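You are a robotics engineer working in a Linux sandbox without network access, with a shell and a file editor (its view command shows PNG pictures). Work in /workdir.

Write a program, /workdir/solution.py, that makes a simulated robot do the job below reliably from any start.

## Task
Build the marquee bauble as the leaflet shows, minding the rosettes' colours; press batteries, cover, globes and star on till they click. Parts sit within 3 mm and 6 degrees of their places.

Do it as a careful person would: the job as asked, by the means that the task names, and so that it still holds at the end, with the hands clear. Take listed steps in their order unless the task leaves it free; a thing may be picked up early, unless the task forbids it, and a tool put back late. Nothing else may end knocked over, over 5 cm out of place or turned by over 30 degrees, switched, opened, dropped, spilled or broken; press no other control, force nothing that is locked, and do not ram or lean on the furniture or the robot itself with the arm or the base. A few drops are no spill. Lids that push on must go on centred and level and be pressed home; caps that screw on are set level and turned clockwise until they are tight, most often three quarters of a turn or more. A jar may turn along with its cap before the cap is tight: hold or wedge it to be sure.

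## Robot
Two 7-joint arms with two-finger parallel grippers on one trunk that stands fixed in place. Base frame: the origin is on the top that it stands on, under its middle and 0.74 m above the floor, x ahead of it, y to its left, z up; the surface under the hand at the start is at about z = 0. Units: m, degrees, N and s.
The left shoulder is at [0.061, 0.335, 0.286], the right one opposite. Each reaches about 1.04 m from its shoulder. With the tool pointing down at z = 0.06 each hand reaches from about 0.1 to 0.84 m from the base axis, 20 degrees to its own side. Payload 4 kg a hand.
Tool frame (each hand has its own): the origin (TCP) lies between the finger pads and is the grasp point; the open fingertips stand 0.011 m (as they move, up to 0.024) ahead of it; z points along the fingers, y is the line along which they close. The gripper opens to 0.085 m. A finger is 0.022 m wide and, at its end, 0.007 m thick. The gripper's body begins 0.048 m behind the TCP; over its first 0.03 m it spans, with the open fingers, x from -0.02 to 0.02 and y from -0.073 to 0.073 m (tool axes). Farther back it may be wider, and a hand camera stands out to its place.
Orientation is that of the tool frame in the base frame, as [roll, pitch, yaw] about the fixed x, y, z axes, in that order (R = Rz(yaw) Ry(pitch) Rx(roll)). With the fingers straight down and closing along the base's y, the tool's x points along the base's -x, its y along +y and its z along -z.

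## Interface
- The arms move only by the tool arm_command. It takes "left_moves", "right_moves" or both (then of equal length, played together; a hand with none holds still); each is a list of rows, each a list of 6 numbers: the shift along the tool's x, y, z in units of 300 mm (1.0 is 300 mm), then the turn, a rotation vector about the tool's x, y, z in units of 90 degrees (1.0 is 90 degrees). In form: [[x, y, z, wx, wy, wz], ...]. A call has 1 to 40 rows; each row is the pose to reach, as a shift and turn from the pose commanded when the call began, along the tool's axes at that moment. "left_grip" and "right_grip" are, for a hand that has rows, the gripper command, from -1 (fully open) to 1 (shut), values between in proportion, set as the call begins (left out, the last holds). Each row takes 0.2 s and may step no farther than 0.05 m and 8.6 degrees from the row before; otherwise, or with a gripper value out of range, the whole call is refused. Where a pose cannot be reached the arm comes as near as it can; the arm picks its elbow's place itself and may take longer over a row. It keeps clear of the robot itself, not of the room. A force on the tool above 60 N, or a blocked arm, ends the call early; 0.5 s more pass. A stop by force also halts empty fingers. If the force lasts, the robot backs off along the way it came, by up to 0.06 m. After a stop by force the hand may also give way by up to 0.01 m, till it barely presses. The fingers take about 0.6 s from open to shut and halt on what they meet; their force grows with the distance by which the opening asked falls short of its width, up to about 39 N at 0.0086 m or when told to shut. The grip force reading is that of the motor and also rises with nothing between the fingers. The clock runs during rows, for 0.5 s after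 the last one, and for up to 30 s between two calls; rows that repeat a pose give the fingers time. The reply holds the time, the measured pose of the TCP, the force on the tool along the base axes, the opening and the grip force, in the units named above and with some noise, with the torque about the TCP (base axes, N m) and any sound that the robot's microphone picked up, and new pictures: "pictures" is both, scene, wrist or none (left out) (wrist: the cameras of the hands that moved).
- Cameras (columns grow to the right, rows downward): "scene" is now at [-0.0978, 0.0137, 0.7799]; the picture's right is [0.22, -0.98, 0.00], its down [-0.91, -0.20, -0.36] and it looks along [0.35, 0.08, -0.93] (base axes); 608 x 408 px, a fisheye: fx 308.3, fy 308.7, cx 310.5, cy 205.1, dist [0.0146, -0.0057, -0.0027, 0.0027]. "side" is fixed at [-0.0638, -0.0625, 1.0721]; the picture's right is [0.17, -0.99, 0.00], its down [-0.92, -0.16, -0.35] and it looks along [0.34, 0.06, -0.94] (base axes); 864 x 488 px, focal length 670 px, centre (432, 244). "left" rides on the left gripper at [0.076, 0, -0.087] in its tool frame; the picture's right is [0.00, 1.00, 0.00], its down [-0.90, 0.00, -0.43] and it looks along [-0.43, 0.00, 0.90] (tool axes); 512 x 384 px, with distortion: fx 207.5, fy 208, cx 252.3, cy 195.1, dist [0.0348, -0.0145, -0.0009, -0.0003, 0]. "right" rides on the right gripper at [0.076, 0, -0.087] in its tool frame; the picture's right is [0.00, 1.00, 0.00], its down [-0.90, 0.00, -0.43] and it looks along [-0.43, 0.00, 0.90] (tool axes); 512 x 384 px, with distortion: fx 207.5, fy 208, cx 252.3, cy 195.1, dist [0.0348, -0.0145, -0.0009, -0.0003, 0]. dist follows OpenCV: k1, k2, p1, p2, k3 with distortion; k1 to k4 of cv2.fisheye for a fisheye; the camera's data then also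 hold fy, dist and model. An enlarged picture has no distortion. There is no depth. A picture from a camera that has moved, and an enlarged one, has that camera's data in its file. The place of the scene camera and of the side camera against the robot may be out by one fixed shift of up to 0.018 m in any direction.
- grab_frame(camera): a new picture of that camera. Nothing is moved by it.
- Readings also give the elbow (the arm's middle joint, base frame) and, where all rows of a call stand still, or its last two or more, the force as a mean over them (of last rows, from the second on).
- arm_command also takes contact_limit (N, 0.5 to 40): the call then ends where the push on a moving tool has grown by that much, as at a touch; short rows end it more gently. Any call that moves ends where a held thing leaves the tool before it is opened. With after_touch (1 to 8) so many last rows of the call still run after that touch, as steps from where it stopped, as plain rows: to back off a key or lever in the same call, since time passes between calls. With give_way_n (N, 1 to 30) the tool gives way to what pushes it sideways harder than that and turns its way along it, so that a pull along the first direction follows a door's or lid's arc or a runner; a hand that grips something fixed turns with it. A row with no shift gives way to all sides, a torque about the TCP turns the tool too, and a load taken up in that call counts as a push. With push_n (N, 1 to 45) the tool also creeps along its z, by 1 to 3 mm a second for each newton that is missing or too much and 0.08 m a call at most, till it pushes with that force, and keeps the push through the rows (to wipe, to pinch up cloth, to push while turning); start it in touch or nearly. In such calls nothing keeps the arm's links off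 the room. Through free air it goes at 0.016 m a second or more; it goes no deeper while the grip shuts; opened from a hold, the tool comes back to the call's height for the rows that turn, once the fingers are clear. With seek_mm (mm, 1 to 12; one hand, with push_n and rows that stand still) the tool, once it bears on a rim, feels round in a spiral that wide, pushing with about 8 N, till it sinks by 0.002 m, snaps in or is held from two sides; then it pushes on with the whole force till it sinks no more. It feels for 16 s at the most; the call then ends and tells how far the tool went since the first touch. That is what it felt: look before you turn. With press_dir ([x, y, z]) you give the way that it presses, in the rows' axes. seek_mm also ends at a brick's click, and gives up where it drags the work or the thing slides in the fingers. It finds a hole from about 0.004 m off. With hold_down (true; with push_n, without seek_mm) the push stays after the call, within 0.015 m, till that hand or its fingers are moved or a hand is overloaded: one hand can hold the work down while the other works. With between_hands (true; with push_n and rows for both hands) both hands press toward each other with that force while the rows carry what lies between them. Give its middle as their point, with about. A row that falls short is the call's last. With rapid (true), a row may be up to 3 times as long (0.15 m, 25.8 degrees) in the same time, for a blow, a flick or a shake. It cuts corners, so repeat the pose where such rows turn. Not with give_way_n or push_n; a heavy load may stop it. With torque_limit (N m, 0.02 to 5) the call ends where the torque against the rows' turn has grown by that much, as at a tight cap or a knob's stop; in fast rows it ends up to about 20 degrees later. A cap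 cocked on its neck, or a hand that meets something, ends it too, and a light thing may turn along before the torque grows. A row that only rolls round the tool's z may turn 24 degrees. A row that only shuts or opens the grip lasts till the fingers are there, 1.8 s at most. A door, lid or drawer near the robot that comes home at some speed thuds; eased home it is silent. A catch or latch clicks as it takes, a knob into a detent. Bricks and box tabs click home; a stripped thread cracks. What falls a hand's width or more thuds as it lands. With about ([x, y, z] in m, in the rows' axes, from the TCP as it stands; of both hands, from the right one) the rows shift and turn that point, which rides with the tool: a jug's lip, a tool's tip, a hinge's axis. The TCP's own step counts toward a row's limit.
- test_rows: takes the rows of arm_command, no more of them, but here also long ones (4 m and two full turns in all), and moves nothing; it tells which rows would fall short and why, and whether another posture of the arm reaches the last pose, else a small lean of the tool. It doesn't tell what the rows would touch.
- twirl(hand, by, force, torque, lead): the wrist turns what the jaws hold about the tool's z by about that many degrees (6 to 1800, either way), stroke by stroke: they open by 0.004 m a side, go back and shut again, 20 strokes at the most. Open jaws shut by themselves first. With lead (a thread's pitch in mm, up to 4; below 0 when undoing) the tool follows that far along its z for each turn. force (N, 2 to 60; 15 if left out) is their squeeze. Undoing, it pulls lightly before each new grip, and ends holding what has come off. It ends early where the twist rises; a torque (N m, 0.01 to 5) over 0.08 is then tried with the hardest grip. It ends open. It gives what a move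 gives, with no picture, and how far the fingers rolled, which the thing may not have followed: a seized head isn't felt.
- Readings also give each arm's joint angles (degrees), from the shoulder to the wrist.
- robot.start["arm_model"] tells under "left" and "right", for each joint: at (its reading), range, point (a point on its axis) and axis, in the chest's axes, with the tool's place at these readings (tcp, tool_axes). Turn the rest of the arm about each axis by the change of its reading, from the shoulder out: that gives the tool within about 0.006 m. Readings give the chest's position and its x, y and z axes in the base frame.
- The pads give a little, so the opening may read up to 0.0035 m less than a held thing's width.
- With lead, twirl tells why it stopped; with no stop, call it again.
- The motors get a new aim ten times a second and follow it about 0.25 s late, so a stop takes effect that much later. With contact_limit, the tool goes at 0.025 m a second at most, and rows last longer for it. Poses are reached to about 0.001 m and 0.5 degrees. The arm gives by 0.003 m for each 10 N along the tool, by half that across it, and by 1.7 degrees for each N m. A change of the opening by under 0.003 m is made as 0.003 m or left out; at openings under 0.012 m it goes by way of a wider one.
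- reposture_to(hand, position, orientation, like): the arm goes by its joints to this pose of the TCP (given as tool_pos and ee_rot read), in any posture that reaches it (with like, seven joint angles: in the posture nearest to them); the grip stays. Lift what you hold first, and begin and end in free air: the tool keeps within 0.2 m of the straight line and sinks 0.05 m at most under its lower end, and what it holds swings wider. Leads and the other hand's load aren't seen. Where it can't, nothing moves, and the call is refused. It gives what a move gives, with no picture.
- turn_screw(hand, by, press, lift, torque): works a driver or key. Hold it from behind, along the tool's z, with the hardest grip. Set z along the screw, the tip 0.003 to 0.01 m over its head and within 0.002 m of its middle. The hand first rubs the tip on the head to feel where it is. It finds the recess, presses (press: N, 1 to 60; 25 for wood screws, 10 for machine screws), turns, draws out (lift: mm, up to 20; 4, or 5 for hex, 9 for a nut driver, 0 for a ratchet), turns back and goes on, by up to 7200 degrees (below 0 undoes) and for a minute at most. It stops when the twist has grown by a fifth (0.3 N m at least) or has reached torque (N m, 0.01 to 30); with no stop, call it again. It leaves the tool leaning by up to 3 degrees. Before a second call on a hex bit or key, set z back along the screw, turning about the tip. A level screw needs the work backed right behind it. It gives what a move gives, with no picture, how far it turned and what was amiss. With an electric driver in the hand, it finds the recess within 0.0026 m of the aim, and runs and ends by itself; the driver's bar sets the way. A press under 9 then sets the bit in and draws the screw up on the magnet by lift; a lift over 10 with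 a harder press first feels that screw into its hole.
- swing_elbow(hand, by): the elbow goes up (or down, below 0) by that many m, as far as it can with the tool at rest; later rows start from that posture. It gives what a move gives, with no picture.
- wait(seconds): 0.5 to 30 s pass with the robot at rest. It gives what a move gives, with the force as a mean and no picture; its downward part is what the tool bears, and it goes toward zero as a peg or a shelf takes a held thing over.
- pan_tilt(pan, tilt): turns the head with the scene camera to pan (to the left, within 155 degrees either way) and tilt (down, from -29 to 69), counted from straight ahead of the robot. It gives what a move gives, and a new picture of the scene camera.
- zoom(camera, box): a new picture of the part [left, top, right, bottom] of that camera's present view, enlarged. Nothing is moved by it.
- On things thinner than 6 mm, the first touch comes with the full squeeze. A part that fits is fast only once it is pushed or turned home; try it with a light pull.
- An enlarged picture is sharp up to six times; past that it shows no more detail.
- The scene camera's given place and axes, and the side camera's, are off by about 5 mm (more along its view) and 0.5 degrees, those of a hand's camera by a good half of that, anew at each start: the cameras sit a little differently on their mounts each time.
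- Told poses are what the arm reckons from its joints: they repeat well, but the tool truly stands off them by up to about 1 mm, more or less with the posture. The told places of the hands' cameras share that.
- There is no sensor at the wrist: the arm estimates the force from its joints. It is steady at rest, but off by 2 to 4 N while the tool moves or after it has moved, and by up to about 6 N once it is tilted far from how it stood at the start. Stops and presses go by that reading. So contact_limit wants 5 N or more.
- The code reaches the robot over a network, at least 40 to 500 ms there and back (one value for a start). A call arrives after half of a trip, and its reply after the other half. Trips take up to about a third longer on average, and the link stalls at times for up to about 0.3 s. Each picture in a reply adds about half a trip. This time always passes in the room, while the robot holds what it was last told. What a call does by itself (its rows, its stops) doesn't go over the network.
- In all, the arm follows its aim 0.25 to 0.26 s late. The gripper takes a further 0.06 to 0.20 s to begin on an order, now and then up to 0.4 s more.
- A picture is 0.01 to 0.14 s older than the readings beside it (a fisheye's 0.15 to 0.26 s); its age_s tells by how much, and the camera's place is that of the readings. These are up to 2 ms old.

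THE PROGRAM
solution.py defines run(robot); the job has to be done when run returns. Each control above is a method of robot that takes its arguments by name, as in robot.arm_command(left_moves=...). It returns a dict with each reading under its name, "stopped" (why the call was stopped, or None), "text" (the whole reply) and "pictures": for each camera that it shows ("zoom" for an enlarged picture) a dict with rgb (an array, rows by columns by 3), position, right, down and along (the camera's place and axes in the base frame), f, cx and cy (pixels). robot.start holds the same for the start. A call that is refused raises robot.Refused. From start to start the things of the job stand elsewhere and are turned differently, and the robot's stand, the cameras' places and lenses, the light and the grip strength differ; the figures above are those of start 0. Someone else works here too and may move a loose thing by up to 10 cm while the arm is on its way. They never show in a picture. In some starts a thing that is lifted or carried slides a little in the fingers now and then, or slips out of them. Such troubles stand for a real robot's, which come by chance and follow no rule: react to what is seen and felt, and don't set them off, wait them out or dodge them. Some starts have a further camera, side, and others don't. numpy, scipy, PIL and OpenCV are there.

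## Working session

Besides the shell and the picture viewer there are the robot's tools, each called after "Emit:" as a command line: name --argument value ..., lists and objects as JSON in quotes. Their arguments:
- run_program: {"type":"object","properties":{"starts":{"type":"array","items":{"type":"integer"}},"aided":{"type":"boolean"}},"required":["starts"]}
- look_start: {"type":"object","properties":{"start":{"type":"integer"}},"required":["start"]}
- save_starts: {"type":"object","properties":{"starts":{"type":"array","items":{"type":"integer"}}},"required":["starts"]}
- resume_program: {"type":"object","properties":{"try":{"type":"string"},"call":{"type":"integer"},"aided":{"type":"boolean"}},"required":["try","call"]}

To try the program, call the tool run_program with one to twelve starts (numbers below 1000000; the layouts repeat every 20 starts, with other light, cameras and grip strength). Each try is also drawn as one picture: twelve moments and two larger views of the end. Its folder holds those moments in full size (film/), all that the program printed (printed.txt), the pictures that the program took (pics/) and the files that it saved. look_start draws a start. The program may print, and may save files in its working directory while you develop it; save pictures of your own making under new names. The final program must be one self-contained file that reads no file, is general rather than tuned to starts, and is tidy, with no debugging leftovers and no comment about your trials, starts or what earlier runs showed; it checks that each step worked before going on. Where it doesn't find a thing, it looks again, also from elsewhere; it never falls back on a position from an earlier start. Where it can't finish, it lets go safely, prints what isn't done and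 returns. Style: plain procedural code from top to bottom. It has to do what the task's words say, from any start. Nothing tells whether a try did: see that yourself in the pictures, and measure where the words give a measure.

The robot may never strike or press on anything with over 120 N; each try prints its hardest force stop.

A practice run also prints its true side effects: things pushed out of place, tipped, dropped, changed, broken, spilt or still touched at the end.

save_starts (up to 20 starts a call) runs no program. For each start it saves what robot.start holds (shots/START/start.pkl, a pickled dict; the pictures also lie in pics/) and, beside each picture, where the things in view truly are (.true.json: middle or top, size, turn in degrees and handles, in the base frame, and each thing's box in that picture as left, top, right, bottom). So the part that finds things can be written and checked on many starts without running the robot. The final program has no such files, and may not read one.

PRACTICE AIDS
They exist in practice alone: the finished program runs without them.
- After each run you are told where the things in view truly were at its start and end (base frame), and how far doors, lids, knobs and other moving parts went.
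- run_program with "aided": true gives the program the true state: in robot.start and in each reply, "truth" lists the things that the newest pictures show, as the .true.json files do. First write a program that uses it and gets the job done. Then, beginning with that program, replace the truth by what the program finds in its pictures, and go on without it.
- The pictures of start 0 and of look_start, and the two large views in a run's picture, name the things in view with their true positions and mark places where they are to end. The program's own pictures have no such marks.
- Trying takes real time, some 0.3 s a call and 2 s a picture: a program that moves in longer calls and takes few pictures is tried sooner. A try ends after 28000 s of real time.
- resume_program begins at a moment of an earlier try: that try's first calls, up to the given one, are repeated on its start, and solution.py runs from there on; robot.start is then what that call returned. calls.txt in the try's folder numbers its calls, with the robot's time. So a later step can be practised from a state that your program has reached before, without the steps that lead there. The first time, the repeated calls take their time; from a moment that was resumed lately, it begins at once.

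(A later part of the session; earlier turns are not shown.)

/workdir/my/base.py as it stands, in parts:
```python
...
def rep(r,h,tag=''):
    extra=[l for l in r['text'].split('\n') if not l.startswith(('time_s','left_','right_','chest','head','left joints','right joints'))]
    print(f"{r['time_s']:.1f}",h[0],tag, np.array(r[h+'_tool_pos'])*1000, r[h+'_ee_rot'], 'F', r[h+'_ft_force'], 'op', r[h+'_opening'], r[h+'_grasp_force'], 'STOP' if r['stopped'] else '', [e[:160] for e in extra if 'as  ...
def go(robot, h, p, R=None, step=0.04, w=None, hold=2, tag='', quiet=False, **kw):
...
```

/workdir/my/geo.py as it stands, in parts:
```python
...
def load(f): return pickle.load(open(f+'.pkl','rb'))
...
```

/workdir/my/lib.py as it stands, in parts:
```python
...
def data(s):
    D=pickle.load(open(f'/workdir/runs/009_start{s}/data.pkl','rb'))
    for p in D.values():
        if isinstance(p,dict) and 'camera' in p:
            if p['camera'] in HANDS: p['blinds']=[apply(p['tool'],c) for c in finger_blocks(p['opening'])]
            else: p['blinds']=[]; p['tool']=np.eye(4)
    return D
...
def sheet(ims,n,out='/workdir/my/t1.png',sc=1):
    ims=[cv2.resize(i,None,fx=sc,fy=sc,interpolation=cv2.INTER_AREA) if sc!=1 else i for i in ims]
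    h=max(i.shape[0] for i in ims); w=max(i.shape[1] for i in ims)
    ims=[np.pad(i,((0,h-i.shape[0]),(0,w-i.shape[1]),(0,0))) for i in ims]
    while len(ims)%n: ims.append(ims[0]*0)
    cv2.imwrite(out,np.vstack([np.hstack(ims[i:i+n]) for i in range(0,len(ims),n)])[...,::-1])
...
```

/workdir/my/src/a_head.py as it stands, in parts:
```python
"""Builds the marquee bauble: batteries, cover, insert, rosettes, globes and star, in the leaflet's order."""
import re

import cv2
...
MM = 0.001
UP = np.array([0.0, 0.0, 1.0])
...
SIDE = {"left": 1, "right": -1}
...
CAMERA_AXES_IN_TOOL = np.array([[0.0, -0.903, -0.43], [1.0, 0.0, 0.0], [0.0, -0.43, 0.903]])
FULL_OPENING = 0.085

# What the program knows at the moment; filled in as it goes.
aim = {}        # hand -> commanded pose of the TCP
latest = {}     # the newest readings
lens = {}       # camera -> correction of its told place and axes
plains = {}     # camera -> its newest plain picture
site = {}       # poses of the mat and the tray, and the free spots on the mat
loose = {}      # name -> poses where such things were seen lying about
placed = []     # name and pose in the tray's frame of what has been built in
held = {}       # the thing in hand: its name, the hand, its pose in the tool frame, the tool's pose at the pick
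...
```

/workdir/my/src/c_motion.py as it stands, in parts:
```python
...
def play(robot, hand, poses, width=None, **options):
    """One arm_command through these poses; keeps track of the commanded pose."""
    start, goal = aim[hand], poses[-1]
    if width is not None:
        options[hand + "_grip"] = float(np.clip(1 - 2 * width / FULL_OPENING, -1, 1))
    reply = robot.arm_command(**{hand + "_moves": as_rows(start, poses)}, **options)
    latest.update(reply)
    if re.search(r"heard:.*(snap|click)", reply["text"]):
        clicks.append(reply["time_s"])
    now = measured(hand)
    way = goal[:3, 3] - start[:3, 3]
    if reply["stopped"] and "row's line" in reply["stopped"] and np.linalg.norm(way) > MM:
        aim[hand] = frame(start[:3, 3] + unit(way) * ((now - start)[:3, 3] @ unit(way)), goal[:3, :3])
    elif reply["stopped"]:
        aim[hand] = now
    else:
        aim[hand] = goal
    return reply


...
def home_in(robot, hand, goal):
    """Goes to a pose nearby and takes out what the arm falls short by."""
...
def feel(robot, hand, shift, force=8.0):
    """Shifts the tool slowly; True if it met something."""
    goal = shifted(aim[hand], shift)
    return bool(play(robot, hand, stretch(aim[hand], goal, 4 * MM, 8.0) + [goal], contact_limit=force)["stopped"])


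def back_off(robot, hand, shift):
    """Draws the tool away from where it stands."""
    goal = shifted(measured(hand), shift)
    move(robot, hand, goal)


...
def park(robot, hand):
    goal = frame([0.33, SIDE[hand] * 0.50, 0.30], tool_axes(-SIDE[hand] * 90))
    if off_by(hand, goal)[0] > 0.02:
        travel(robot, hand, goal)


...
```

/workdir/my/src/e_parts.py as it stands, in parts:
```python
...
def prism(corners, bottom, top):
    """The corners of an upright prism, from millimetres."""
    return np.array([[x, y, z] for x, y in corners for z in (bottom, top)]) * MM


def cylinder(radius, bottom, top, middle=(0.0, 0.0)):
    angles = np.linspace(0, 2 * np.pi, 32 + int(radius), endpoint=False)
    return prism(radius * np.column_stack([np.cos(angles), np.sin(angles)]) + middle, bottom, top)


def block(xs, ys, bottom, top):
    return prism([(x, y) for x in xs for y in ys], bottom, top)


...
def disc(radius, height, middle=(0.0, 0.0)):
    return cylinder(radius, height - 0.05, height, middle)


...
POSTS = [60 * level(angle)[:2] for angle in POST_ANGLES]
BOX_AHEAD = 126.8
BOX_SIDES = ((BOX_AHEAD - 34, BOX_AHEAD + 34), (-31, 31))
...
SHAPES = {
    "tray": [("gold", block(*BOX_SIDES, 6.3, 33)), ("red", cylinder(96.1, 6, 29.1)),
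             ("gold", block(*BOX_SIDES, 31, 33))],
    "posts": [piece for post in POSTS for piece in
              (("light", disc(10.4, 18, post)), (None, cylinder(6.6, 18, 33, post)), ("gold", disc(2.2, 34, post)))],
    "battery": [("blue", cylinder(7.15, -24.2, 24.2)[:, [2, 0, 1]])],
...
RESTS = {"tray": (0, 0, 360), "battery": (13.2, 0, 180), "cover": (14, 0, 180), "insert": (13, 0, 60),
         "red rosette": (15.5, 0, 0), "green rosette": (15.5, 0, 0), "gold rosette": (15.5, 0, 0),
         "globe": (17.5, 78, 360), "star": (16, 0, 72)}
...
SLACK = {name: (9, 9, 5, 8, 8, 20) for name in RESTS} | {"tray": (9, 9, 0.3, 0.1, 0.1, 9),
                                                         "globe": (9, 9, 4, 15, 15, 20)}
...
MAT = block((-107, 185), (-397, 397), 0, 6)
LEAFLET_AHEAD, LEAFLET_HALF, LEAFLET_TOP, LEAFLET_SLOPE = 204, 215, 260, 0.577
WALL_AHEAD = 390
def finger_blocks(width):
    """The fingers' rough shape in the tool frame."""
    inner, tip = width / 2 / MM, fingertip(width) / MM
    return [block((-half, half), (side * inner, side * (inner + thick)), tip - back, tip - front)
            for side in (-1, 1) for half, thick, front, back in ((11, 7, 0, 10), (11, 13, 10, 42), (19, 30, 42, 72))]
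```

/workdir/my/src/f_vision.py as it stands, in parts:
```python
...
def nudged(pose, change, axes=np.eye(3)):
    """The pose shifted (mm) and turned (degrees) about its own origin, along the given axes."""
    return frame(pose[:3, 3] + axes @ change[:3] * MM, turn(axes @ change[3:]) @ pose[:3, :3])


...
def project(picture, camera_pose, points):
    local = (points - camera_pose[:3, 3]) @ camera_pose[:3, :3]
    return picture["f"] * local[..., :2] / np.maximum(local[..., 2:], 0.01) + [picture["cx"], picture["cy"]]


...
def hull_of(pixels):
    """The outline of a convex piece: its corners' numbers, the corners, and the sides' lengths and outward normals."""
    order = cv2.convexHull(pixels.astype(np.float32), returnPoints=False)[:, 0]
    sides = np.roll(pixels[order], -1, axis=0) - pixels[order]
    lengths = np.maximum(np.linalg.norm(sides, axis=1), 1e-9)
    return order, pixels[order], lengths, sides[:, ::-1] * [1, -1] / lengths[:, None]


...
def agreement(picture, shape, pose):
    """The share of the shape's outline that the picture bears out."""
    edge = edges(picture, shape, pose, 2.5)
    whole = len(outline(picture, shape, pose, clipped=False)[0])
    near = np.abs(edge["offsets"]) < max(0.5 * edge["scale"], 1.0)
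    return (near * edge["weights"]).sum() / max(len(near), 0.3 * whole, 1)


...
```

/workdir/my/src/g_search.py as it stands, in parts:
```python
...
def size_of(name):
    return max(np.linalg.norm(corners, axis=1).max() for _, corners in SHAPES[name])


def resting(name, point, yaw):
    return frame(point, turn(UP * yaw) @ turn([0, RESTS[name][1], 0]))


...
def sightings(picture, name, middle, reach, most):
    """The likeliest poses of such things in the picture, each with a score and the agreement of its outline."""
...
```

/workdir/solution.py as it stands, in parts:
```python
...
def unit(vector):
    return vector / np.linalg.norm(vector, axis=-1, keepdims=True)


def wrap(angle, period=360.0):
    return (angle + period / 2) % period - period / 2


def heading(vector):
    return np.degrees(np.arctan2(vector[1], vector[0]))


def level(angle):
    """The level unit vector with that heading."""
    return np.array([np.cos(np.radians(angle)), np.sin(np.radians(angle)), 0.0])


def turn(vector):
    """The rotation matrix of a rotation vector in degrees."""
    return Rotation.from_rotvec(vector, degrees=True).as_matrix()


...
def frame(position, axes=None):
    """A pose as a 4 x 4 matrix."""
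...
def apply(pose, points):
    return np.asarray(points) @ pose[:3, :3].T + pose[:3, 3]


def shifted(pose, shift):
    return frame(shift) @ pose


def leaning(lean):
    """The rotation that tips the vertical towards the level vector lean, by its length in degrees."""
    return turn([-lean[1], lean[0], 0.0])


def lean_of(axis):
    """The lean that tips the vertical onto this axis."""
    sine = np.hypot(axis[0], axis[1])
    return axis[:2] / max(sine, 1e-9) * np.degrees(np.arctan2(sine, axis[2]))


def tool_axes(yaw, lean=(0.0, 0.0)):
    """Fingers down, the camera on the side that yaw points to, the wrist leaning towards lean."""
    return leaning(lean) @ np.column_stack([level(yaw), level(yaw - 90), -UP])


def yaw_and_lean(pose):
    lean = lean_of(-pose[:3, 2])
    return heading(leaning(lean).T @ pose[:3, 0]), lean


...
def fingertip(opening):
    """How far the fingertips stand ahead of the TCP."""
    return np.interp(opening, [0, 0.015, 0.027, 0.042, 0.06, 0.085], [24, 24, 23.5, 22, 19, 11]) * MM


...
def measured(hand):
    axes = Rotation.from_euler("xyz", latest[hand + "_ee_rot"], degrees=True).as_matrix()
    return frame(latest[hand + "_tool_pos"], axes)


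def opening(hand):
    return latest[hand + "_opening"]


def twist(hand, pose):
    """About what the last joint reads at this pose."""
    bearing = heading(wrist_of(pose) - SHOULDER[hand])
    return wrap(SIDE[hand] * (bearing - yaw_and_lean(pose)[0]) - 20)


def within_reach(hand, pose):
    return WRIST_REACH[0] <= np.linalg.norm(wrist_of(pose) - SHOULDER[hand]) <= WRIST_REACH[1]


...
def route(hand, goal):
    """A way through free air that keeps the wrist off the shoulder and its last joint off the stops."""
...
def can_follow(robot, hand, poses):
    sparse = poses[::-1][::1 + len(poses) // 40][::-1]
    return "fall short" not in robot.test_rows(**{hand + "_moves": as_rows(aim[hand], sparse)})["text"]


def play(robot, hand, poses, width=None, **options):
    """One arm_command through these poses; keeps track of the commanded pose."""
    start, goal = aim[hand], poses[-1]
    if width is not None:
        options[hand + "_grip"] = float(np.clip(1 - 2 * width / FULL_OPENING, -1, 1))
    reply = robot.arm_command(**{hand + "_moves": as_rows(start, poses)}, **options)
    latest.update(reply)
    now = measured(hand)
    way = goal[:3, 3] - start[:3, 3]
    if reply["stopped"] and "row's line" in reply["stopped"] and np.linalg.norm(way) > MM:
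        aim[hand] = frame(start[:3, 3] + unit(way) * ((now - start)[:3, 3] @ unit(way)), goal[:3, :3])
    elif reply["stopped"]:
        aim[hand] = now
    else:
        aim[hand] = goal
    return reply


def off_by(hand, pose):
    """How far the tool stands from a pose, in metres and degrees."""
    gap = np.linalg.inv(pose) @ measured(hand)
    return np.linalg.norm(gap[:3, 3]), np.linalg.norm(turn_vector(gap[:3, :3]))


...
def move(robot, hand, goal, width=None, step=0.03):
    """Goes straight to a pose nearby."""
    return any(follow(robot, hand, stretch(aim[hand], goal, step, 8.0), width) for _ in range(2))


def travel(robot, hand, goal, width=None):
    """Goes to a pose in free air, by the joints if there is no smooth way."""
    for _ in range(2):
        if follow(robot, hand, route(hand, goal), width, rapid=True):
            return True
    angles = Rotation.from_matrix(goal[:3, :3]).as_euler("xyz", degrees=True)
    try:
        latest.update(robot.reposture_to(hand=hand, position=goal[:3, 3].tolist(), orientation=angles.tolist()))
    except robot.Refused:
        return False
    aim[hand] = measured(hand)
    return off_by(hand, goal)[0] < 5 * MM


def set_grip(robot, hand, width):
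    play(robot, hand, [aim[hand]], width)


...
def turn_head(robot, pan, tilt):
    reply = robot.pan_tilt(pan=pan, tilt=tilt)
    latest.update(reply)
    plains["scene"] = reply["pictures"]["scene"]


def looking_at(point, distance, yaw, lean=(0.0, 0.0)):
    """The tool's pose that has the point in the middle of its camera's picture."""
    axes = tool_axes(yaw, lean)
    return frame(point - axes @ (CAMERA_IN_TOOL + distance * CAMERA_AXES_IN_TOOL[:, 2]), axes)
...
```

```bash
cd /workdir/my; cat >> src/e_parts.py <<'E'


def hand_blocks(width):
    """The rough shape of the fingers, the gripper's body, the wrist and the camera."""
    half = 40 + 0.4 * width / MM
    return finger_blocks(width) + [block((-22, 22), (-half, half), -80, -46), block((-46, 46), (-46, 46), -320, -80),
                                   block((50, 110), (-28, 28), -128, -72)]


def tray_solids():
    """The tray's floor, posts and rim and the box's walls, as convex pieces."""
    (near, far), (right, left) = BOX_SIDES
    rim = [prism([radius * level(angle + side)[:2] for radius in (93, 96.5) for side in (0, 15)], 6, 29)
           for angle in range(0, 360, 15)]
    walls = [block(xs, (right, left), 6, 33) for xs in ((near, near + 3.5), (far - 3.5, far))]
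    walls += [block((near, far), ys, 6, 33) for ys in ((right, right + 3.5), (left - 3.5, left))]
    posts = [cylinder(radius, 9, top, post) for post in POSTS for radius, top in ((10.4, 18), (6.3, 34))]
    return [cylinder(96, 6, 9), cylinder(12, 9, 18), block(*BOX_SIDES, 6, 20)] + rim + walls + posts


# How each thing is held: the point between the pads, the width there, how much less the jaws are asked for,
# how far the fingertips may reach past the point, the sides for the camera, and how far the tool may lean.
ROUND = range(0, 360, 15)
GRIPS = {"battery": ((0, 0, 0), 14.3, 9, (3.5,), (0, 180), 15),
         "cover": ((0, 0, 6), 14.1, 9, (3.5,), (0, 180), 10),
         "insert": ((0, 0, 11), 17.6, 9, (7,), ROUND, 15),
         "globe": ((0, 0, 0), 27, 4, (6.5, 4.5), ROUND, 30),
         "star": ((3, 0, -2.75), 42, 5, (5.5, 4), (90, 270), 35)}
GRIPS |= {name: ((0, 0, 0), 40, 3, (3.2, 1.2), ROUND, 15) for name in SHAPES if "rosette" in name}

# How each thing goes in: its height when it rests in its seat, how far above that it begins to mate,
# and how high over its origin it is pressed (None: it only lies there).
SEATS = {"battery": (29.5, 5, 7.2), "cover": (35.5, 3, 10), "insert": (21, 16, None),
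         "globe": (49, 5, 13.5), "star": (49, 5, 0)}
SEATS |= {name: (23.5, 13, None) for name in SHAPES if "rosette" in name}
E
cat > src/h_plan.py <<'E'


# ---------------------------------------------------------------- planning

def obstacles():
    """What stands around, as upright prisms: outline, top, middle and radius."""
    things = [(name, site["tray"] @ seat) for name, seat in placed]
    things += [(name, pose) for name in loose for score, pose in loose[name] if score > SURE_SCORE]
    pieces = [apply(site["mat"], MAT)] + [apply(site["tray"], corners) for corners in tray_solids()]
    pieces += [apply(pose, corners) for name, pose in things for _, corners in SHAPES[name]]
    middles = [corners[:, :2].mean(axis=0) for corners in pieces]
    return [(hull_of(corners[:, :2]), corners[:, 2].max(), middle, np.linalg.norm(corners[:, :2] - middle, axis=1).max())
            for corners, middle in zip(pieces, middles)]


@functools.cache
def hand_points(width):
    grids = []
    for corners in hand_blocks(width):
        ranges = zip(corners.min(axis=0), corners.max(axis=0))
        grids.append(np.meshgrid(*[np.linspace(low, high, int(min((high - low) / 0.007, 7)) + 2) for low, high in ranges]))
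    return np.concatenate([np.stack(grid, axis=-1).reshape(-1, 3) for grid in grids])


def clearance(pose, width, around):
    """The hand's least gap to anything, in millimetres, up to ROOMY. Heights are known well, so they count fourfold."""
    points = apply(pose, hand_points(width))
    x, y, z = apply(np.linalg.inv(site["mat"]), points).T / MM
    leaflet = np.max([0.87 * (LEAFLET_AHEAD + LEAFLET_SLOPE * z - x), np.abs(y) - LEAFLET_HALF, z - LEAFLET_TOP], axis=0)
    gap = min(ROOMY, 4 * z.min(), leaflet.min() - 5, WALL_AHEAD - x.max() - 5)
    points = points[z < 70]
    for (_, corners, _, normals), top, middle, radius in around:
        near = points[(points[:, 2] < top + ROOMY * MM / 4) & (np.hypot(*(points[:, :2] - middle).T) < radius + ROOMY * MM)]
        if len(near):
            aside = (near[:, :2] @ normals.T - (corners * normals).sum(axis=1)).max(axis=1)
            gap = min(gap, np.maximum(aside, 4 * (near[:, 2] - top)).min() / MM)
    return gap


def effort(hand, pose):
    """The cost of taking this hand to the pose: a wrist near its stop, much turning, a long way, the far side."""
    turning = abs(twist(hand, pose) - latest[hand + "_joint angles"][6]) + np.linalg.norm(
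        lean_of(-pose[:3, 2]) - lean_of(-aim[hand][:3, 2]))
    way = np.linalg.norm((pose - aim[hand])[:3, 3])
    return (max(0.0, abs(twist(hand, pose)) - 135) / 2 + turning / 60 + min(turning, 20) / 10 + 10 * way
            + 80 * max(0.0, -SIDE[hand] * pose[1, 3] - 0.1))


def choose(robot, options, least=3.0):
    """The best of the options (cost, hand, pose, width, ...) that is within reach and clear of things, or None."""
    around, rated = obstacles(), []
    options = [(option[0] + effort(*option[1:3]), option) for option in options if within_reach(*option[1:3])]
    for cost, option in sorted(options, key=lambda entry: entry[0]):
        if len(rated) >= 8 and cost > rated[7][0]:
            break
        gap = clearance(option[2], option[3], around)
        if gap > least:
            rated = sorted(rated + [(cost + ROOMY - gap, option)], key=lambda entry: entry[0])
    for _, option in rated[:8]:
        hand, pose = option[1:3]
        make_room(robot, hand)
        if can_follow(robot, hand, route(hand, raised(pose)) + [pose]):
            return option
    return rated[0][1] if rated else None


def raised(pose):
    return shifted(pose, UP * max(0.0, CARRY_HEIGHT - pose[2, 3]))


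def tilt_of(pose):
    return np.linalg.norm(lean_of(pose[:3, 2]))


def lies_flat(name, pose):
    return name == "globe" and tilt_of(pose) > 25


def rolled_upright(pose, up):
    """The pose rolled about its x axis till its z axis is as near to up as it gets."""
    side = unit(np.cross(up, pose[:3, 0]))
    return frame(pose[:3, 3], np.column_stack([pose[:3, 0], side, np.cross(pose[:3, 0], side)]))


def ways_to_hold(name, pose):
    """Costs, the tool's axes and the points at which the thing can be taken."""
    point, _, _, _, sides, most = GRIPS[name]
    if lies_flat(name, pose):
        for side, spin, roll in itertools.product((0, 180, 25, -25, 155, 205), (0, -6, 6, -12, 12), range(-45, 36, 4)):
            rest = tilt_of(pose) + roll
            cost = abs(rest - 52) / 3 if side == 0 and rest <= STANDING_LEAN else 40 + abs(roll) / 3 + abs(wrap(side, 180))
            axes = tool_axes(heading(pose[:3, 2]) + side) @ turn([0, roll, 0])
            yield cost + abs(spin) / 2, turn(pose[:3, 2] * spin) @ axes, pose[:3, 3]
        return
    spins = (0, -5, 5, -10, 10) if name == "battery" else (0,)
    copies = range(0, 360, 72) if name == "star" else (0,)
    pose = rolled_upright(pose, UP) if name == "battery" else pose
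    for copy, side, spin, roll in itertools.product(copies, sides, spins, range(-most, most + 1, 5)):
        base = pose @ frame(np.zeros(3), turn(UP * copy))
        axes = base[:3, :3] @ turn([spin, 0, 0]) @ tool_axes(side) @ turn([0, roll, 0])
        yield abs(roll) + abs(spin) / 2, axes, apply(base, np.array(point) * MM)


def plan_grasp(robot, name, pose):
    """The hand, the tool's pose and the opening with which to take the thing, or None."""
    _, width, _, depths, _, _ = GRIPS[name]
    options = []
    for (cost, axes, point), depth in itertools.product(ways_to_hold(name, pose), depths):
        tool = frame(point - (fingertip(width * MM) - depth * MM) * axes[:, 2], axes)
        options += [(cost + 2 * (depths[0] - depth) + (14 - play_) / 2, hand, tool, (width + play_) * MM)
                    for hand in HANDS for play_ in (14, 7)]
    best = choose(robot, options)
    return best and best[1:]
E
sed -i 's/play_/room/g' src/h_plan.py
python3 - <<'E'
s=open('src/a_head.py').read()
s=s.replace('import re\n','import functools\nimport itertools\nimport re\n')
s=s.replace('''FULL_OPENING = 0.085
''','''FULL_OPENING = 0.085

# The way of working.
CARRY_HEIGHT = 0.125    # of the TCP, on the way from one place to another
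STAND_OFF = 0.07        # how far short of a thing the hand takes its last look
STANDING_LEAN = 62      # the most that the tool leans to stand a globe on its neck
ROOMY = 15.0            # a gap in millimetres that is as good as any
SURE_SCORE = 0.35       # sightings over this count as obstacles
GOOD_FIT = 0.7          # the share of an outline that a close look has to bear out
''')
s=s.replace("loose = {}      # name -> poses where such things were seen lying about","loose = {}      # name -> scores and poses of such things as were seen lying about")
open('src/a_head.py','w').write(s)
E
cat > src/i_look.py <<'E'


# ---------------------------------------------------------------- looking around

def note(name, score, pose):
    """Remembers where a thing lies, in place of what was known about that spot."""
    apart = 1.3 * size_of(name)
    others = [entry for entry in loose.get(name, []) if np.linalg.norm((entry[1] - pose)[:2, 3]) > apart]
    loose[name] = sorted(others + [(score, pose)], key=lambda entry: -entry[0])


def note_all(name, found):
    for score, quality, pose in sorted(found, key=lambda entry: entry[0]):
        if quality > 0.35:
            note(name, score, pose)


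def lying_at(name, point):
    """The point at the height that such a thing has when it lies there."""
    in_tray = "tray" in site and np.linalg.norm(point[:2] - site["tray"][:2, 3]) < 0.095 and name != "tray"
    return np.append(point[:2], (RESTS[name][0] + 14 * in_tray) * MM)


def scene_pictures(robot):
    """Three overlapping views of the table with the arms out of the way, each with its middle."""
    for hand in HANDS:
        park(robot, hand)
    middles = [np.array([0.35, y, 0.0]) for y in (0.36, 0.0, -0.36)]
    corners = [(x, y, 0.01) for x in (-0.29, 0.29) for y in (-0.22, 0.22)]
    return [(zoom_on(robot, "scene", middle + corners, 0.02), middle) for middle in middles]


def free_spots(views):
    """Places on the mat where there is nothing but mat."""
    cell, darkest, brightest = 2.0, None, None
    xs, ys = np.arange(-107, 185, cell), np.arange(-260, 260, cell)
    points = apply(site["mat"], np.stack(np.meshgrid(xs, ys, [6.0], indexing="ij"), axis=-1)[:, :, 0] * MM)
    picture = views[1][0]
    pixels = project(picture, eye(picture), points).astype(np.float32)
    rgb = cv2.medianBlur(cv2.remap(picture["rgb"], pixels[..., 0], pixels[..., 1], cv2.INTER_LINEAR), 3) + 12.0
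    ratio = np.log(rgb / np.median(rgb, axis=(0, 1)))
    bare = (np.ptp(ratio, axis=2) < 0.2) & (np.abs(ratio.mean(axis=2) + 0.1) < 0.4)
    room = cv2.distanceTransform(np.pad(bare, 1).astype(np.uint8), cv2.DIST_L2, 5)[1:-1, 1:-1] * cell
    return list(points[(room == maximum_filter(room, 13)) & (room > 24)])


def survey(robot, names, views=None):
    """Notes anew where the scene camera sees these things."""
    views = views or scene_pictures(robot)
    site["spots"] = free_spots(views)
    for name in names:
        loose[name] = []
        most = 10 if name == "globe" else 3
        note_all(name, [entry for picture, middle in views
                        for entry in sightings(picture, name, middle + UP * RESTS[name][0] * MM, 0.3, most)])


def sweep(robot, name):
    """Looks the table over with the hands' cameras, till one shows such a thing."""
    for y, x in itertools.product((0.1, -0.1, -0.3, 0.3, -0.5, 0.5), (0.42, 0.2)):
        middle = np.array([x, y, RESTS[name][0] * MM])
        options = [(np.hypot(*lean) / 3, hand, looking_at(middle, 0.28, yaw, lean), FULL_OPENING)
                   for hand in HANDS for yaw in range(0, 360, 45) for lean in ((0, 0), (20, 0))]
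        best = choose(robot, options)
        if best and travel(robot, best[1], best[2], FULL_OPENING):
            found = sightings(zoom_on(robot, best[1], middle, 0.16), name, middle, 0.14, 4)
            note_all(name, [entry for entry in found if entry[1] > 0.6])
            if loose.get(name):
                return


def refit(pictures, name, pose):
    """The best fit of the thing near the pose, from other tilts too if it fits badly."""
    best = fit(pictures, SHAPES[name], pose, SLACK[name])
    if best[1] > 0.93 or (best[1] > 0.78 and name != "globe"):
        return best
    if name == "globe":
        turns = [turn(UP * yaw) @ turn([0, tilt, 0]) for yaw in range(0, 360, 45) for tilt in (60, 100)] + [np.eye(3)]
    else:
        turns = [leaning(15 * level(angle)) @ pose[:3, :3] for angle in range(0, 360, 60)]
    for axes in turns:
        other = fit(pictures, SHAPES[name], frame(best[0][:3, 3], axes), SLACK[name], spans=(5, 3, 1.5, 0.8))
        best = other if other[1] > best[1] + 0.02 else best
    return best


def inspect(robot, hand, name, guess, reach):
    """A close look for the thing within reach of the guess: its pose and the picture, or None.
    Others of its kind that show up are noted."""
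    picture = zoom_on(robot, hand, guess[:3, 3], size_of(name) + reach)
    found = sightings(picture, name, lying_at(name, guess[:3, 3]), reach, 3)
    fits = [refit([picture], name, pose) for _, quality, pose in found if quality > 0.35]
    good = sorted([pose for pose, quality in fits if quality > GOOD_FIT],
                  key=lambda pose: np.linalg.norm((pose - guess)[:2, 3]))
    for pose in good[::-1]:
        note(name, 1.0, pose)
    if not good:
        return None
    loose[name] = [entry for entry in loose[name] if entry[1] is not good[0]]
    return good[0], picture


def calibrate(robot, hand):
    """Finds the tray exactly, and with it how this hand's camera sits, from three views of the posts."""
    make_room(robot, hand)
    middle, pictures = apply(site["tray"], [0, 0, 0.025]), []
    for yaw, lean in ((180, 0), (100, 20), (20, 0)):
        if travel(robot, hand, looking_at(middle, 0.21, -SIDE[hand] * yaw, lean * level(SIDE[hand] * 80)[:2])):
            ring = apply(site["tray"], [np.append(post, 25) * MM for post in POSTS])
            pictures.append(zoom_on(robot, hand, ring, 0.03))
            if len(pictures) == 1 and not spot_tray(pictures[0], 0.12):
                return False
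            middle = apply(site["tray"], [0, 0, 0.025])
    if len(pictures) < 2:
        return False
    lens[hand] = np.zeros(6)
    site["tray"], quality = fit(pictures, SHAPES["posts"], site["tray"], (9, 9, 0.3, 0.05, 0.05, 3, 3, 3, 4, 0.4, 0.4, 0.4),
                                spans=(7, 5, 3, 1.5, 0.8, 0.8))
    return quality > 0.55


def spot_tray(picture, reach):
    """Finds the tray in a wide picture; False if it is not there."""
    middle = np.append(site["tray"][:2, 3], 0.0) if "tray" in site else np.array([0.35, 0.0, 0.0])
    found = sightings(picture, "tray", middle, reach, 3)
    if found and found[0][1] > 0.3:
        site["tray"] = found[0][2]
    return bool(found) and found[0][1] > 0.3


def get_bearings(robot):
    """Finds the tray, calibrates the cameras on it, and notes where the parts lie."""
    for hand in HANDS:
        park(robot, hand)
    turn_head(robot, 0, 62)
    views = scene_pictures(robot)
    if not any(spot_tray(picture, 0.3) for picture, _ in (views[1], views[0], views[2])):
        return False
    seen = site["mat"] = site["tray"]
    if not all(calibrate(robot, hand) or calibrate(robot, hand) for hand in HANDS[::-1]):
        return False
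    lens["scene"] = np.append((site["tray"] - seen)[:2, 3] / MM, np.zeros(4))
    site["mat"] = site["tray"]
    survey(robot, GRIPS, views)
    return True
E
cat > src/j_work.py <<'E'


# ---------------------------------------------------------------- taking things

def first_view(hand, ready, width):
    """A pose beside the one from which the hand closes in, for a look from another side."""
    around = obstacles()
    for shift in ((-0.05, 0, -0.03), (0, 0.05, -0.03), (0, -0.05, -0.03), (0.04, 0, -0.04)):
        pose = raised(ready @ frame(shift))
        if within_reach(hand, pose) and clearance(pose, width, around) > 5:
            return pose
    return raised(ready)


def close_in(robot, name, pose, expected):
    """Brings a hand in line with the thing, looking as it goes. Gives the grasp and the thing's pose, or None."""
    earlier, looked = [], False
    for _ in range(6):
        plan = plan_grasp(robot, name, pose)
        if plan is None:
            return None
        hand, grasp, width = plan
        ready = grasp @ frame([0, 0, -STAND_OFF])
        distance, angle = off_by(hand, ready)
        if looked and distance < 0.015 and angle < 12:
            return hand, grasp, width, pose
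        looked = bool(earlier) or expected
        if distance > 0.09 or angle > 30:
            rise(robot, hand)
            if not travel(robot, hand, raised(ready) if looked else first_view(hand, ready, width), width):
                return None
        if looked and not move(robot, hand, ready, width):
            return None
        if looked:
            picture = zoom_on(robot, hand, pose[:3, 3], size_of(name) + 0.012)
            seen, _ = refit(earlier + [picture], name, pose)
            if agreement(picture, SHAPES[name], seen) > GOOD_FIT:
                earlier, pose = [picture], seen
                continue
        found = inspect(robot, hand, name, pose, 0.04) or inspect(robot, hand, name, pose, 0.13)
        if found is None:
            return None
        pose, earlier, looked = found[0], [found[1]], False
    return None


def rise(robot, hand):
    if aim[hand][2, 3] < CARRY_HEIGHT - 0.03:
        move(robot, hand, raised(aim[hand]), step=0.04)


def holding():
    _, width, squeeze, _, _, _ = GRIPS[held["name"]]
    return width - min(squeeze - 0.8, 4.5) < opening(held["hand"]) / MM < width + 3


def pick_up(robot, name, guess, expected):
    """Takes the thing that lies near the guess and lifts it; False if that did not work."""
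    for _ in range(3):
        plan = close_in(robot, name, guess, expected)
        if plan is None:
            return False
        hand, grasp, width, guess = plan
        along = grasp[:3, 2]
        move(robot, hand, shifted(grasp, -0.03 * along), width)
        home_in(robot, hand, shifted(grasp, -0.018 * along))
        feel(robot, hand, 0.018 * along)
        tool = measured(hand)
        if (grasp - tool)[:3, 3] @ along < 2.5 * MM:
            set_grip(robot, hand, (GRIPS[name][1] - GRIPS[name][2]) * MM)
            centred = shifted(np.linalg.inv(tool) @ guess, [0, (np.linalg.inv(tool) @ grasp)[1, 3] * -1, 0])
            held.update(name=name, hand=hand, pose=centred, origin=tool)
            if holding():
                move(robot, hand, shifted(aim[hand], UP * 0.02), step=0.01)
                rise(robot, hand)
            if holding():
                return True
            held.clear()
            set_grip(robot, hand, width)
        back_off(robot, hand, (grasp - measured(hand))[:3, 3] - STAND_OFF * along)
        expected = True
    return False


def fetch(robot, name):
    """Picks up a thing of this kind, wherever it lies; False if none can be found and taken."""
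    for search in (None, survey, sweep, survey):
        for hand in HANDS:
            rise(robot, hand)
        if search:
            search(robot, [name] if search is survey else name)
        for _ in range(6):
            if loose.get(name):
                score, guess = loose[name].pop(0)
                if pick_up(robot, name, guess, score > 1):
                    return True
    return False


# ---------------------------------------------------------------- putting things down

def let_go(robot, room=6.0):
    """Opens the fingers a little and gives the pose of what they held."""
    hand = held["hand"]
    pose = measured(hand) @ held["pose"]
    set_grip(robot, hand, (GRIPS[held["name"]][1] + room) * MM)
    held.clear()
    return pose


def put_down(robot, tool):
    """Sets the thing in hand down with the tool at this pose, and notes it as the next one to take."""
    name, hand = held["name"], held["hand"]
    rise(robot, hand)
    if travel(robot, hand, raised(tool)) and holding() and move(robot, hand, shifted(tool, UP * 0.012)):
        feel(robot, hand, -UP * 0.0125)
    if not holding():
        return lose(robot)
    note(name, 2.0, let_go(robot, 16.0))
    move(robot, hand, aim[hand] @ frame([0, 0, -0.03]), step=0.015)
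    rise(robot, hand)


def lose(robot):
    """Notes that the thing has slipped out, somewhere under the hand."""
    name, hand = held["name"], held["hand"]
    pose = let_go(robot, 14.0)
    note(name, 0.99, resting(name, lying_at(name, pose[:3, 3]), heading(pose[:3, 0])))
    rise(robot, hand)


def stand_up(robot):
    """Stands the globe in hand on its neck on a free spot; where the grip doesn't allow it, lays it there anew."""
    hand, inside, options = held["hand"], held["pose"], []
    standing = np.linalg.norm(lean_of(-inside[:3, 2])) < STANDING_LEAN + 3 and inside[0, 2] > 0
    for spot, yaw in itertools.product(site["spots"], range(0, 360, 15)):
        outward = spot - site["tray"][:3, 3]
        if standing:
            tool = frame(spot + UP * 0.0195, turn(UP * yaw)) @ np.linalg.inv(inside)
            options.append((30 * np.linalg.norm(outward), hand, tool, 0.043))
        else:
            tool = frame(spot + UP * 0.0135 - tool_axes(yaw) @ inside[:3, 3], tool_axes(yaw))
            options.append((abs(wrap(heading((tool @ inside)[:3, 2]) - heading(outward))) / 10, hand, tool, 0.043))
    best = choose(robot, options)
    put_down(robot, best[2] if best else held["origin"])


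# ---------------------------------------------------------------- building things in

def marks_of(name, seat):
    """What shows where the seat is, as a shape in the tray's frame."""
    if name in ("battery", "cover"):
        return SHAPES["tray"]
    if name == "star":
        return [("wood", cylinder(8.75, 21, 38))]
    return [("gold", disc(2.2, 34, seat[:2, 3] / MM))]


def sight_seat(robot, name, seat):
    """The tray's pose as a close look at the seat shows it, or None."""
    hand = held["hand"]
    for attempt in range(2):
        margin = 0.05 if name in ("battery", "cover") else 0.025
        picture = zoom_on(robot, hand, apply(site["tray"], [*seat[:2, 3], 0.03]), margin)
        picture["blinds"] += [apply(measured(hand) @ held["pose"], corners) for _, corners in SHAPES[name]]
        slack = (4, 4, 0.1, 0.02, 0.02, 2 if margin > 0.03 else 0.02)
        tray, quality = fit([picture], marks_of(name, seat), site["tray"], slack, spans=(3.5, 2.5, 1.5, 0.8))
        if quality > 0.55:
            return tray
    return None


def sight_held(robot):
    """Measures how the thing sits in the fingers; False if it doesn't show."""
    name, hand = held["name"], held["hand"]
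    tool = measured(hand)
    pose = tool @ held["pose"]
    picture = zoom_on(robot, hand, pose[:3, 3], size_of(name) + 0.012)
    best = fit([picture], SHAPES[name], pose, (3, 1, 1.2, 1.5, 6, 4), tool[:3, :3])
    for down, tip in itertools.product((0, 5, 10), (0, -15, 15, -35, 35)):
        if best[1] < 0.72:
            start = nudged(pose, np.array([0, 0, down, 0, tip, 0]), tool[:3, :3])
            other = fit([picture], SHAPES[name], start, (6, 1, 5, 3, 15, 8), tool[:3, :3], spans=(6, 4, 2.5, 1.5, 0.8))
            best = other if other[1] > best[1] + 0.03 else best
    if best[1] > 0.5:
        held["pose"] = np.linalg.inv(tool) @ best[0]
    return best[1] > 0.5


def tool_for(name, goal):
    """The tool's pose that has the thing in hand at the goal."""
    inside = rolled_upright(held["pose"], -UP) if name == "battery" else held["pose"]
    return goal @ np.linalg.inv(inside)


def press(robot, hand, top):
    """Presses on a point with shut fingers, harder and harder; True once it has clicked."""
    before, axes = len(clicks), tool_axes(yaw_and_lean(aim[hand])[0])
    over = frame(top + UP * (fingertip(0) + 0.005), axes)
    move(robot, hand, shifted(over, UP * 0.008))
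    set_grip(robot, hand, 0.0)
    home_in(robot, hand, over)
    feel(robot, hand, -UP * 0.016, 6.0)
    for force in (12, 20, 28, 36, 45):
        if len(clicks) == before:
            play(robot, hand, [aim[hand]] * 6, push_n=force)
    back_off(robot, hand, UP * 0.04)
    return len(clicks) > before


def set_in(robot, name, seat):
    """Puts the thing in hand into its seat; True if it is seen or heard to be home."""
    hand, (_, lead, top) = held["hand"], SEATS[name]
    period = 360 if name == "battery" else 15 if name == "globe" else RESTS[name][2] or 15
    seats = [seat @ frame(np.zeros(3), turn(UP * yaw)) for yaw in range(0, 360, period)]
    best = choose(robot, [(0, hand, tool_for(name, site["tray"] @ one), (GRIPS[name][1] + 6) * MM, one) for one in seats],
                  least=-100)
    if best is None:
        put_down(robot, held["origin"])
        return False
    seat, tray, before = best[4], site["tray"], len(clicks)
    for attempt in range(3):
        tool = tool_for(name, tray @ seat)
        aside = -level(yaw_and_lean(tool)[0]) * (0.065 if name == "cover" else 0.045)
        if not travel(robot, hand, raised(tool if name == "insert" else shifted(tool, aside))) or not holding():
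            break
        if name != "insert":
            tray = sight_seat(robot, name, seat)
            if tray is None:
                break
        tool = tool_for(name, tray @ seat)
        move(robot, hand, raised(tool))
        move(robot, hand, shifted(tool, UP * (lead + 8) * MM), step=0.02)
        if not holding() or not sight_held(robot):
            break
        tool = tool_for(name, tray @ seat)
        home_in(robot, hand, shifted(tool, UP * (lead + 3) * MM))
        feel(robot, hand, -UP * (lead + 3 + (8 if top is not None else 1)) * MM, 7.0)
        short = (measured(hand) - tool)[2, 3] / MM
        if short < 0.5 * lead + 1 and holding():
            pose = let_go(robot, 5.0)
            back_off(robot, hand, -0.022 * aim[hand][:3, 2])
            if top is not None:
                done = len(clicks) > before or press(robot, hand, pose[:3, 3] + UP * top * MM)
            else:
                done = True
            rise(robot, hand)
            if done:
                placed.append((name, seat))
            else:
                note(name, 2.0, pose)
            return done
        back_off(robot, hand, UP * 0.03)
    if holding():
        put_down(robot, held["origin"])
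    else:
        lose(robot)
    return False


def build_in(robot, name, seat):
    """Fetches a thing of this kind and puts it into the seat; False if that can't be done."""
    for _ in range(12 if name == "globe" else 5):
        if not fetch(robot, name):
            return False
        if lies_flat(name, held["origin"] @ held["pose"]):
            stand_up(robot)
        elif set_in(robot, name, seat):
            return True
    return False


def leaflet_steps():
    """The parts in the leaflet's order, each with its seat in the tray's frame."""
    rosettes = ("gold rosette", "green rosette", "red rosette") * 2
    steps = [("battery", (BOX_AHEAD + slot, 0), -90) for slot in (12.7, -12.7)]
    steps += [("cover", (BOX_AHEAD, 0), 0), ("insert", (0, 0), 0)]
    steps += [(name, post, 0) for name, post in zip(rosettes, POSTS)]
    steps += [("globe", post, 0) for post in POSTS] + [("star", (0, 0), 0)]
    return [(name, frame(np.append(place, SEATS[name][0]) * MM, turn(UP * yaw))) for name, place, yaw in steps]


def run(robot):
    latest.update(robot.start)
    plains.update(robot.start["pictures"])
    for hand in HANDS:
        aim[hand] = measured(hand)
    steps = leaflet_steps()
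    if get_bearings(robot):
        while steps and build_in(robot, *steps[0]):
            steps.pop(0)
    for hand in HANDS:
        rise(robot, hand)
        park(robot, hand)
    print("Not done: " + ", ".join(name for name, _ in steps) if steps else "The bauble is built.")
E
sed -i 's/    cell, darkest, brightest = 2.0, None, None/    cell = 2.0/' src/i_look.py
cat > dev.py <<'E'


# ======== development logging (not part of the final program)
import pickle as _pk, time as _tm, traceback as _tb
_log=open('log.txt','w'); _P=[]; _F=[]; _depth=[0]; _n=[0]
np.set_printoptions(precision=1,suppress=True,linewidth=200)
def L(*a): print(f"[{_n[0]} t{latest.get('time_s',0):.0f}]"+' '*_depth[0],*a,file=_log,flush=True)
def _ps(p):
    y,l=(heading(p[:3,0]),lean_of(p[:3,2])) if p[2,2]>-0.25 else yaw_and_lean(p)
    return f"{p[:3,3]/MM}y{y:.1f}l{l}"
def _s(x):
    if isinstance(x,np.ndarray): return _ps(x) if x.shape==(4,4) else str(x/MM)
    if isinstance(x,dict): return f"pic{x.get('id')}"
    if isinstance(x,(tuple,list)): return '('+','.join(_s(v) for v in x[:5])+')'
    if isinstance(x,float): return f'{x:.3g}'
    return str(x)
def _wrap(name,show=True,enter=False,after=None):
    f=globals()[name]
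    def g(*a,**k):
        args=' '.join(_s(v) for v in a if not isinstance(v,_Robot)) if show else ''
        if enter: L(name,args); _depth[0]+=1
        t=_tm.process_time(); r=f(*a,**k); t=_tm.process_time()-t
        if enter: _depth[0]-=1
        if not (enter and r is None and name not in('close_in',)): L(name,'' if enter else args,'->',_s(r),after(*a) if after else '',f'cpu{t:.0f}' if t>2 and not enter else '')
        return r
    globals()[name]=g
class _Robot:
    def __init__(s,r): s.r=r; s.start=r.start; s.Refused=r.Refused
    def __getattr__(s,k):
        def g(**a):
            _n[0]+=1; r=getattr(s.r,k)(**a)
            h='left' if 'left_moves' in a else 'right'
            if k=='test_rows' and 'fall short' in r['text']: L('  ~test_rows:',r['text'][:150].replace('\n',' '))
            if k=='reposture_to': L('  ~reposture')
            heard=re.search(r'heard:.*',r.get('text',''))
            if k=='arm_command' and (heard or 'push_n' in a or (r['stopped'] and 'contact_limit' not in a)):
                L('  ~',{x:a[x] for x in a if x in('push_n','seek_mm')},np.array(r[h+'_tool_pos'])/MM,'F',np.array(r[h+'_ft_force']),heard and heard.group(0)[:40],(r['stopped'] or '')[:70])
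            if 'truth' in r and k=='zoom': s.truth=r['truth']
            return r
        return g
_z=zoom_on
def zoom_on(robot,*a):
    p=_z(robot,*a); p['id']=_n[0]; q={k:v for k,v in p.items() if k!='rgb'}; q['jpg']=cv2.imencode('.webp',p['rgb'],[cv2.IMWRITE_WEBP_QUALITY,97])[1]; q['lens']=dict(lens); q['truth']=getattr(robot,'truth',None); _P.append(q); return p
_f=fit
def fit(pics,shape,start,slack,*a,**k):
    r=_f(pics,shape,start,slack,*a,**k)
    if pics[-1]['camera'] in HANDS: _F.append(([p['id'] for p in pics],next((n for n in SHAPES if SHAPES[n] is shape),None) or shape,start,slack,r[0],r[1]))
    return r
def _st(robot,hand,*a): return f"at {_ps(measured(hand))} F{np.array(latest[hand+'_ft_force'])} o{opening(hand)/MM:.1f} q7 {latest[hand+'_joint angles'][6]:.0f}"
for _k in ('build_in','pick_up','stand_up','put_down','lose','set_in','press','survey','sweep'): _wrap(_k,show=_k not in('survey',),enter=True)
_wrap('calibrate',after=lambda r,h:f"{_ps(site['tray'])} {lens.get(h)}")
_wrap('plan_grasp',show=False); _wrap('inspect',show=False); _wrap('refit',show=False,after=lambda p,*a:_s(p)); _wrap('sight_seat',show=False,after=lambda *a:f'q{_F[-1][-1]:.2f} pic{_F[-1][0]}')
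_wrap('sight_held',after=lambda r:f"q{_F[-1][-1]:.2f} pic{_F[-1][0]} in {held['pose'][:3,3]/MM} now {_ps(measured(held['hand'])@held['pose'])}")
_wrap('feel',show=False,after=_st); _wrap('home_in',show=False,after=lambda r,h,g:f"err {(measured(h)-g)[:3,3]/MM} {off_by(h,g)[1]:.1f}")
_wrap('set_grip',show=False,after=lambda r,h,w:f"ask {w/MM:.1f} o{opening(h)/MM:.1f} f{latest[h+'_grasp_force']}")
_tr=travel
def travel(robot,hand,goal,*a):
    r=_tr(robot,hand,goal,*a)
    if not r: L('TRAVEL FAILED',hand,_ps(goal),_st(robot,hand))
    return r
_run=run
def run(robot):
    try: _run(_Robot(robot))
    except Exception: L(_tb.format_exc()); print(_tb.format_exc()[-600:])
    print(f"t={latest['time_s']:.0f} calls={_n[0]} pics={len(_P)} cpu={_tm.process_time():.0f}")
    _pk.dump(dict(pics=_P,fits=_F,site=site,placed=placed),open('dev.pkl','wb'))
E
cat > mk.sh <<'E'
cd /workdir; cat my/src/*.py > solution.py; [ "$1" = final ] || cat my/dev.py $1 >> solution.py; python3 -c "import solution" ; rm -f log.txt; wc -l solution.py
E
sh mk.sh; cat > t_x.py <<'E'
from lib import *
import time
cal=pickle.load(open('cal.pkl','rb')); ims=[]
class R:
    def test_rows(s,**k): return {'text':''}
make_room=lambda *a:None
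import lib; lib.make_room=make_room
for s in (0,2,5,15):
    D=data(s); site.clear(); lens.clear(); tray=cal[s,'right'][1]
    views=[(D[f'tile{i}'],np.array([.35,y,0])) for i,y in enumerate((.36,0,-.36))]
    spot_tray(views[1][0],.3); lens['scene']=np.r_[(tray-site['tray'])[:2,3]/MM,0,0,0,0]; site['mat']=site['tray']=tray
    t=time.time(); survey(None,GRIPS,views); print(s,'survey',time.time()-t,len(site['spots']))
    im=views[1][0]['rgb'].copy()
    for c in site['spots']: cv2.circle(im,tuple(project(views[1][0],eye(views[1][0]),c).astype(int)),5,(0,255,0),-1)
    ims.append(im[:450])
    for h in HANDS: aim[h]=frame([0.33, SIDE[h] * 0.50, 0.30], tool_axes(-SIDE[h] * 90)); latest[h+'_joint angles']=[0]*6+[twist(h,aim[h])]
    for name in ('battery','cover','insert','globe','star'):
        for k in range({'globe':6,'battery':2}.get(name,1)):
            e=loose[name].pop(k); t=time.time(); pl=plan_grasp(R(),name,e[1]); 
            print('  ',name,round(e[0],2),e[1][:3,3]/MM,'tilt %d'%tilt_of(e[1]),pl and (pl[0],'%d'%yaw_and_lean(pl[1])[0],yaw_and_lean(pl[1])[1].round(),pl[2],'gap %d'%clearance(pl[1],pl[2],obstacles()),'beta %d'%np.degrees(np.arccos(-pl[1][:3,2]@e[1][:3,2]))),round(time.time()-t,1)); loose[name].insert(k,e)
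sheet(ims,2)
E
python3 t_x.py
```

```text
1317 solution.py
0 survey 21.030675888061523 49
   battery 0.75 [272.44 231.42  11.85] tilt 8 ('left', '-94', array([5., 3.]), 0.028300000000000002, 'gap 4', 'beta 6') 0.2
   battery 0.74 [271.24 320.81  14.66] tilt 9 ('left', '-94', array([6., 9.]), 0.028300000000000002, 'gap 11', 'beta 5') 0.1/workdir/my/t_x.py:20: RuntimeWarning: invalid value encountered in arccos
  print('  ',name,round(e[0],2),e[1][:3,3]/MM,'tilt %d'%tilt_of(e[1]),pl and (pl[0],'%d'%yaw_and_lean(pl[1])[0],yaw_and_lean(pl[1])[1].round(),pl[2],'gap %d'%clearance(pl[1],pl[2],obstacles()),'beta %d'%np.degrees(np.arccos(-pl[1][:3,2]@e[1][:3,2]))),round(time.time()-t,1)); loose[name].insert(k,e)
Traceback (most recent call last):
  File "/workdir/my/t_x.py", line 20, in <module>
    print('  ',name,round(e[0],2),e[1][:3,3]/MM,'tilt %d'%tilt_of(e[1]),pl and (pl[0],'%d'%yaw_and_lean(pl[1])[0],yaw_and_lean(pl[1])[1].round(),pl[2],'gap %d'%clearance(pl[1],pl[2],obstacles()),'beta %d'%np.degrees(np.arccos(-pl[1][:3,2]@e[1][:3,2]))),round(time.time()-t,1)); loose[name].insert(k,e)
                                                                                                                                                                                                   ~~~~~~~~~^~~~~~~~~~~~~~~~~~~~~~~~~~~~~~~~~~~~~~~~~~~~~~~
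ValueError: cannot convert float NaN to integer
```

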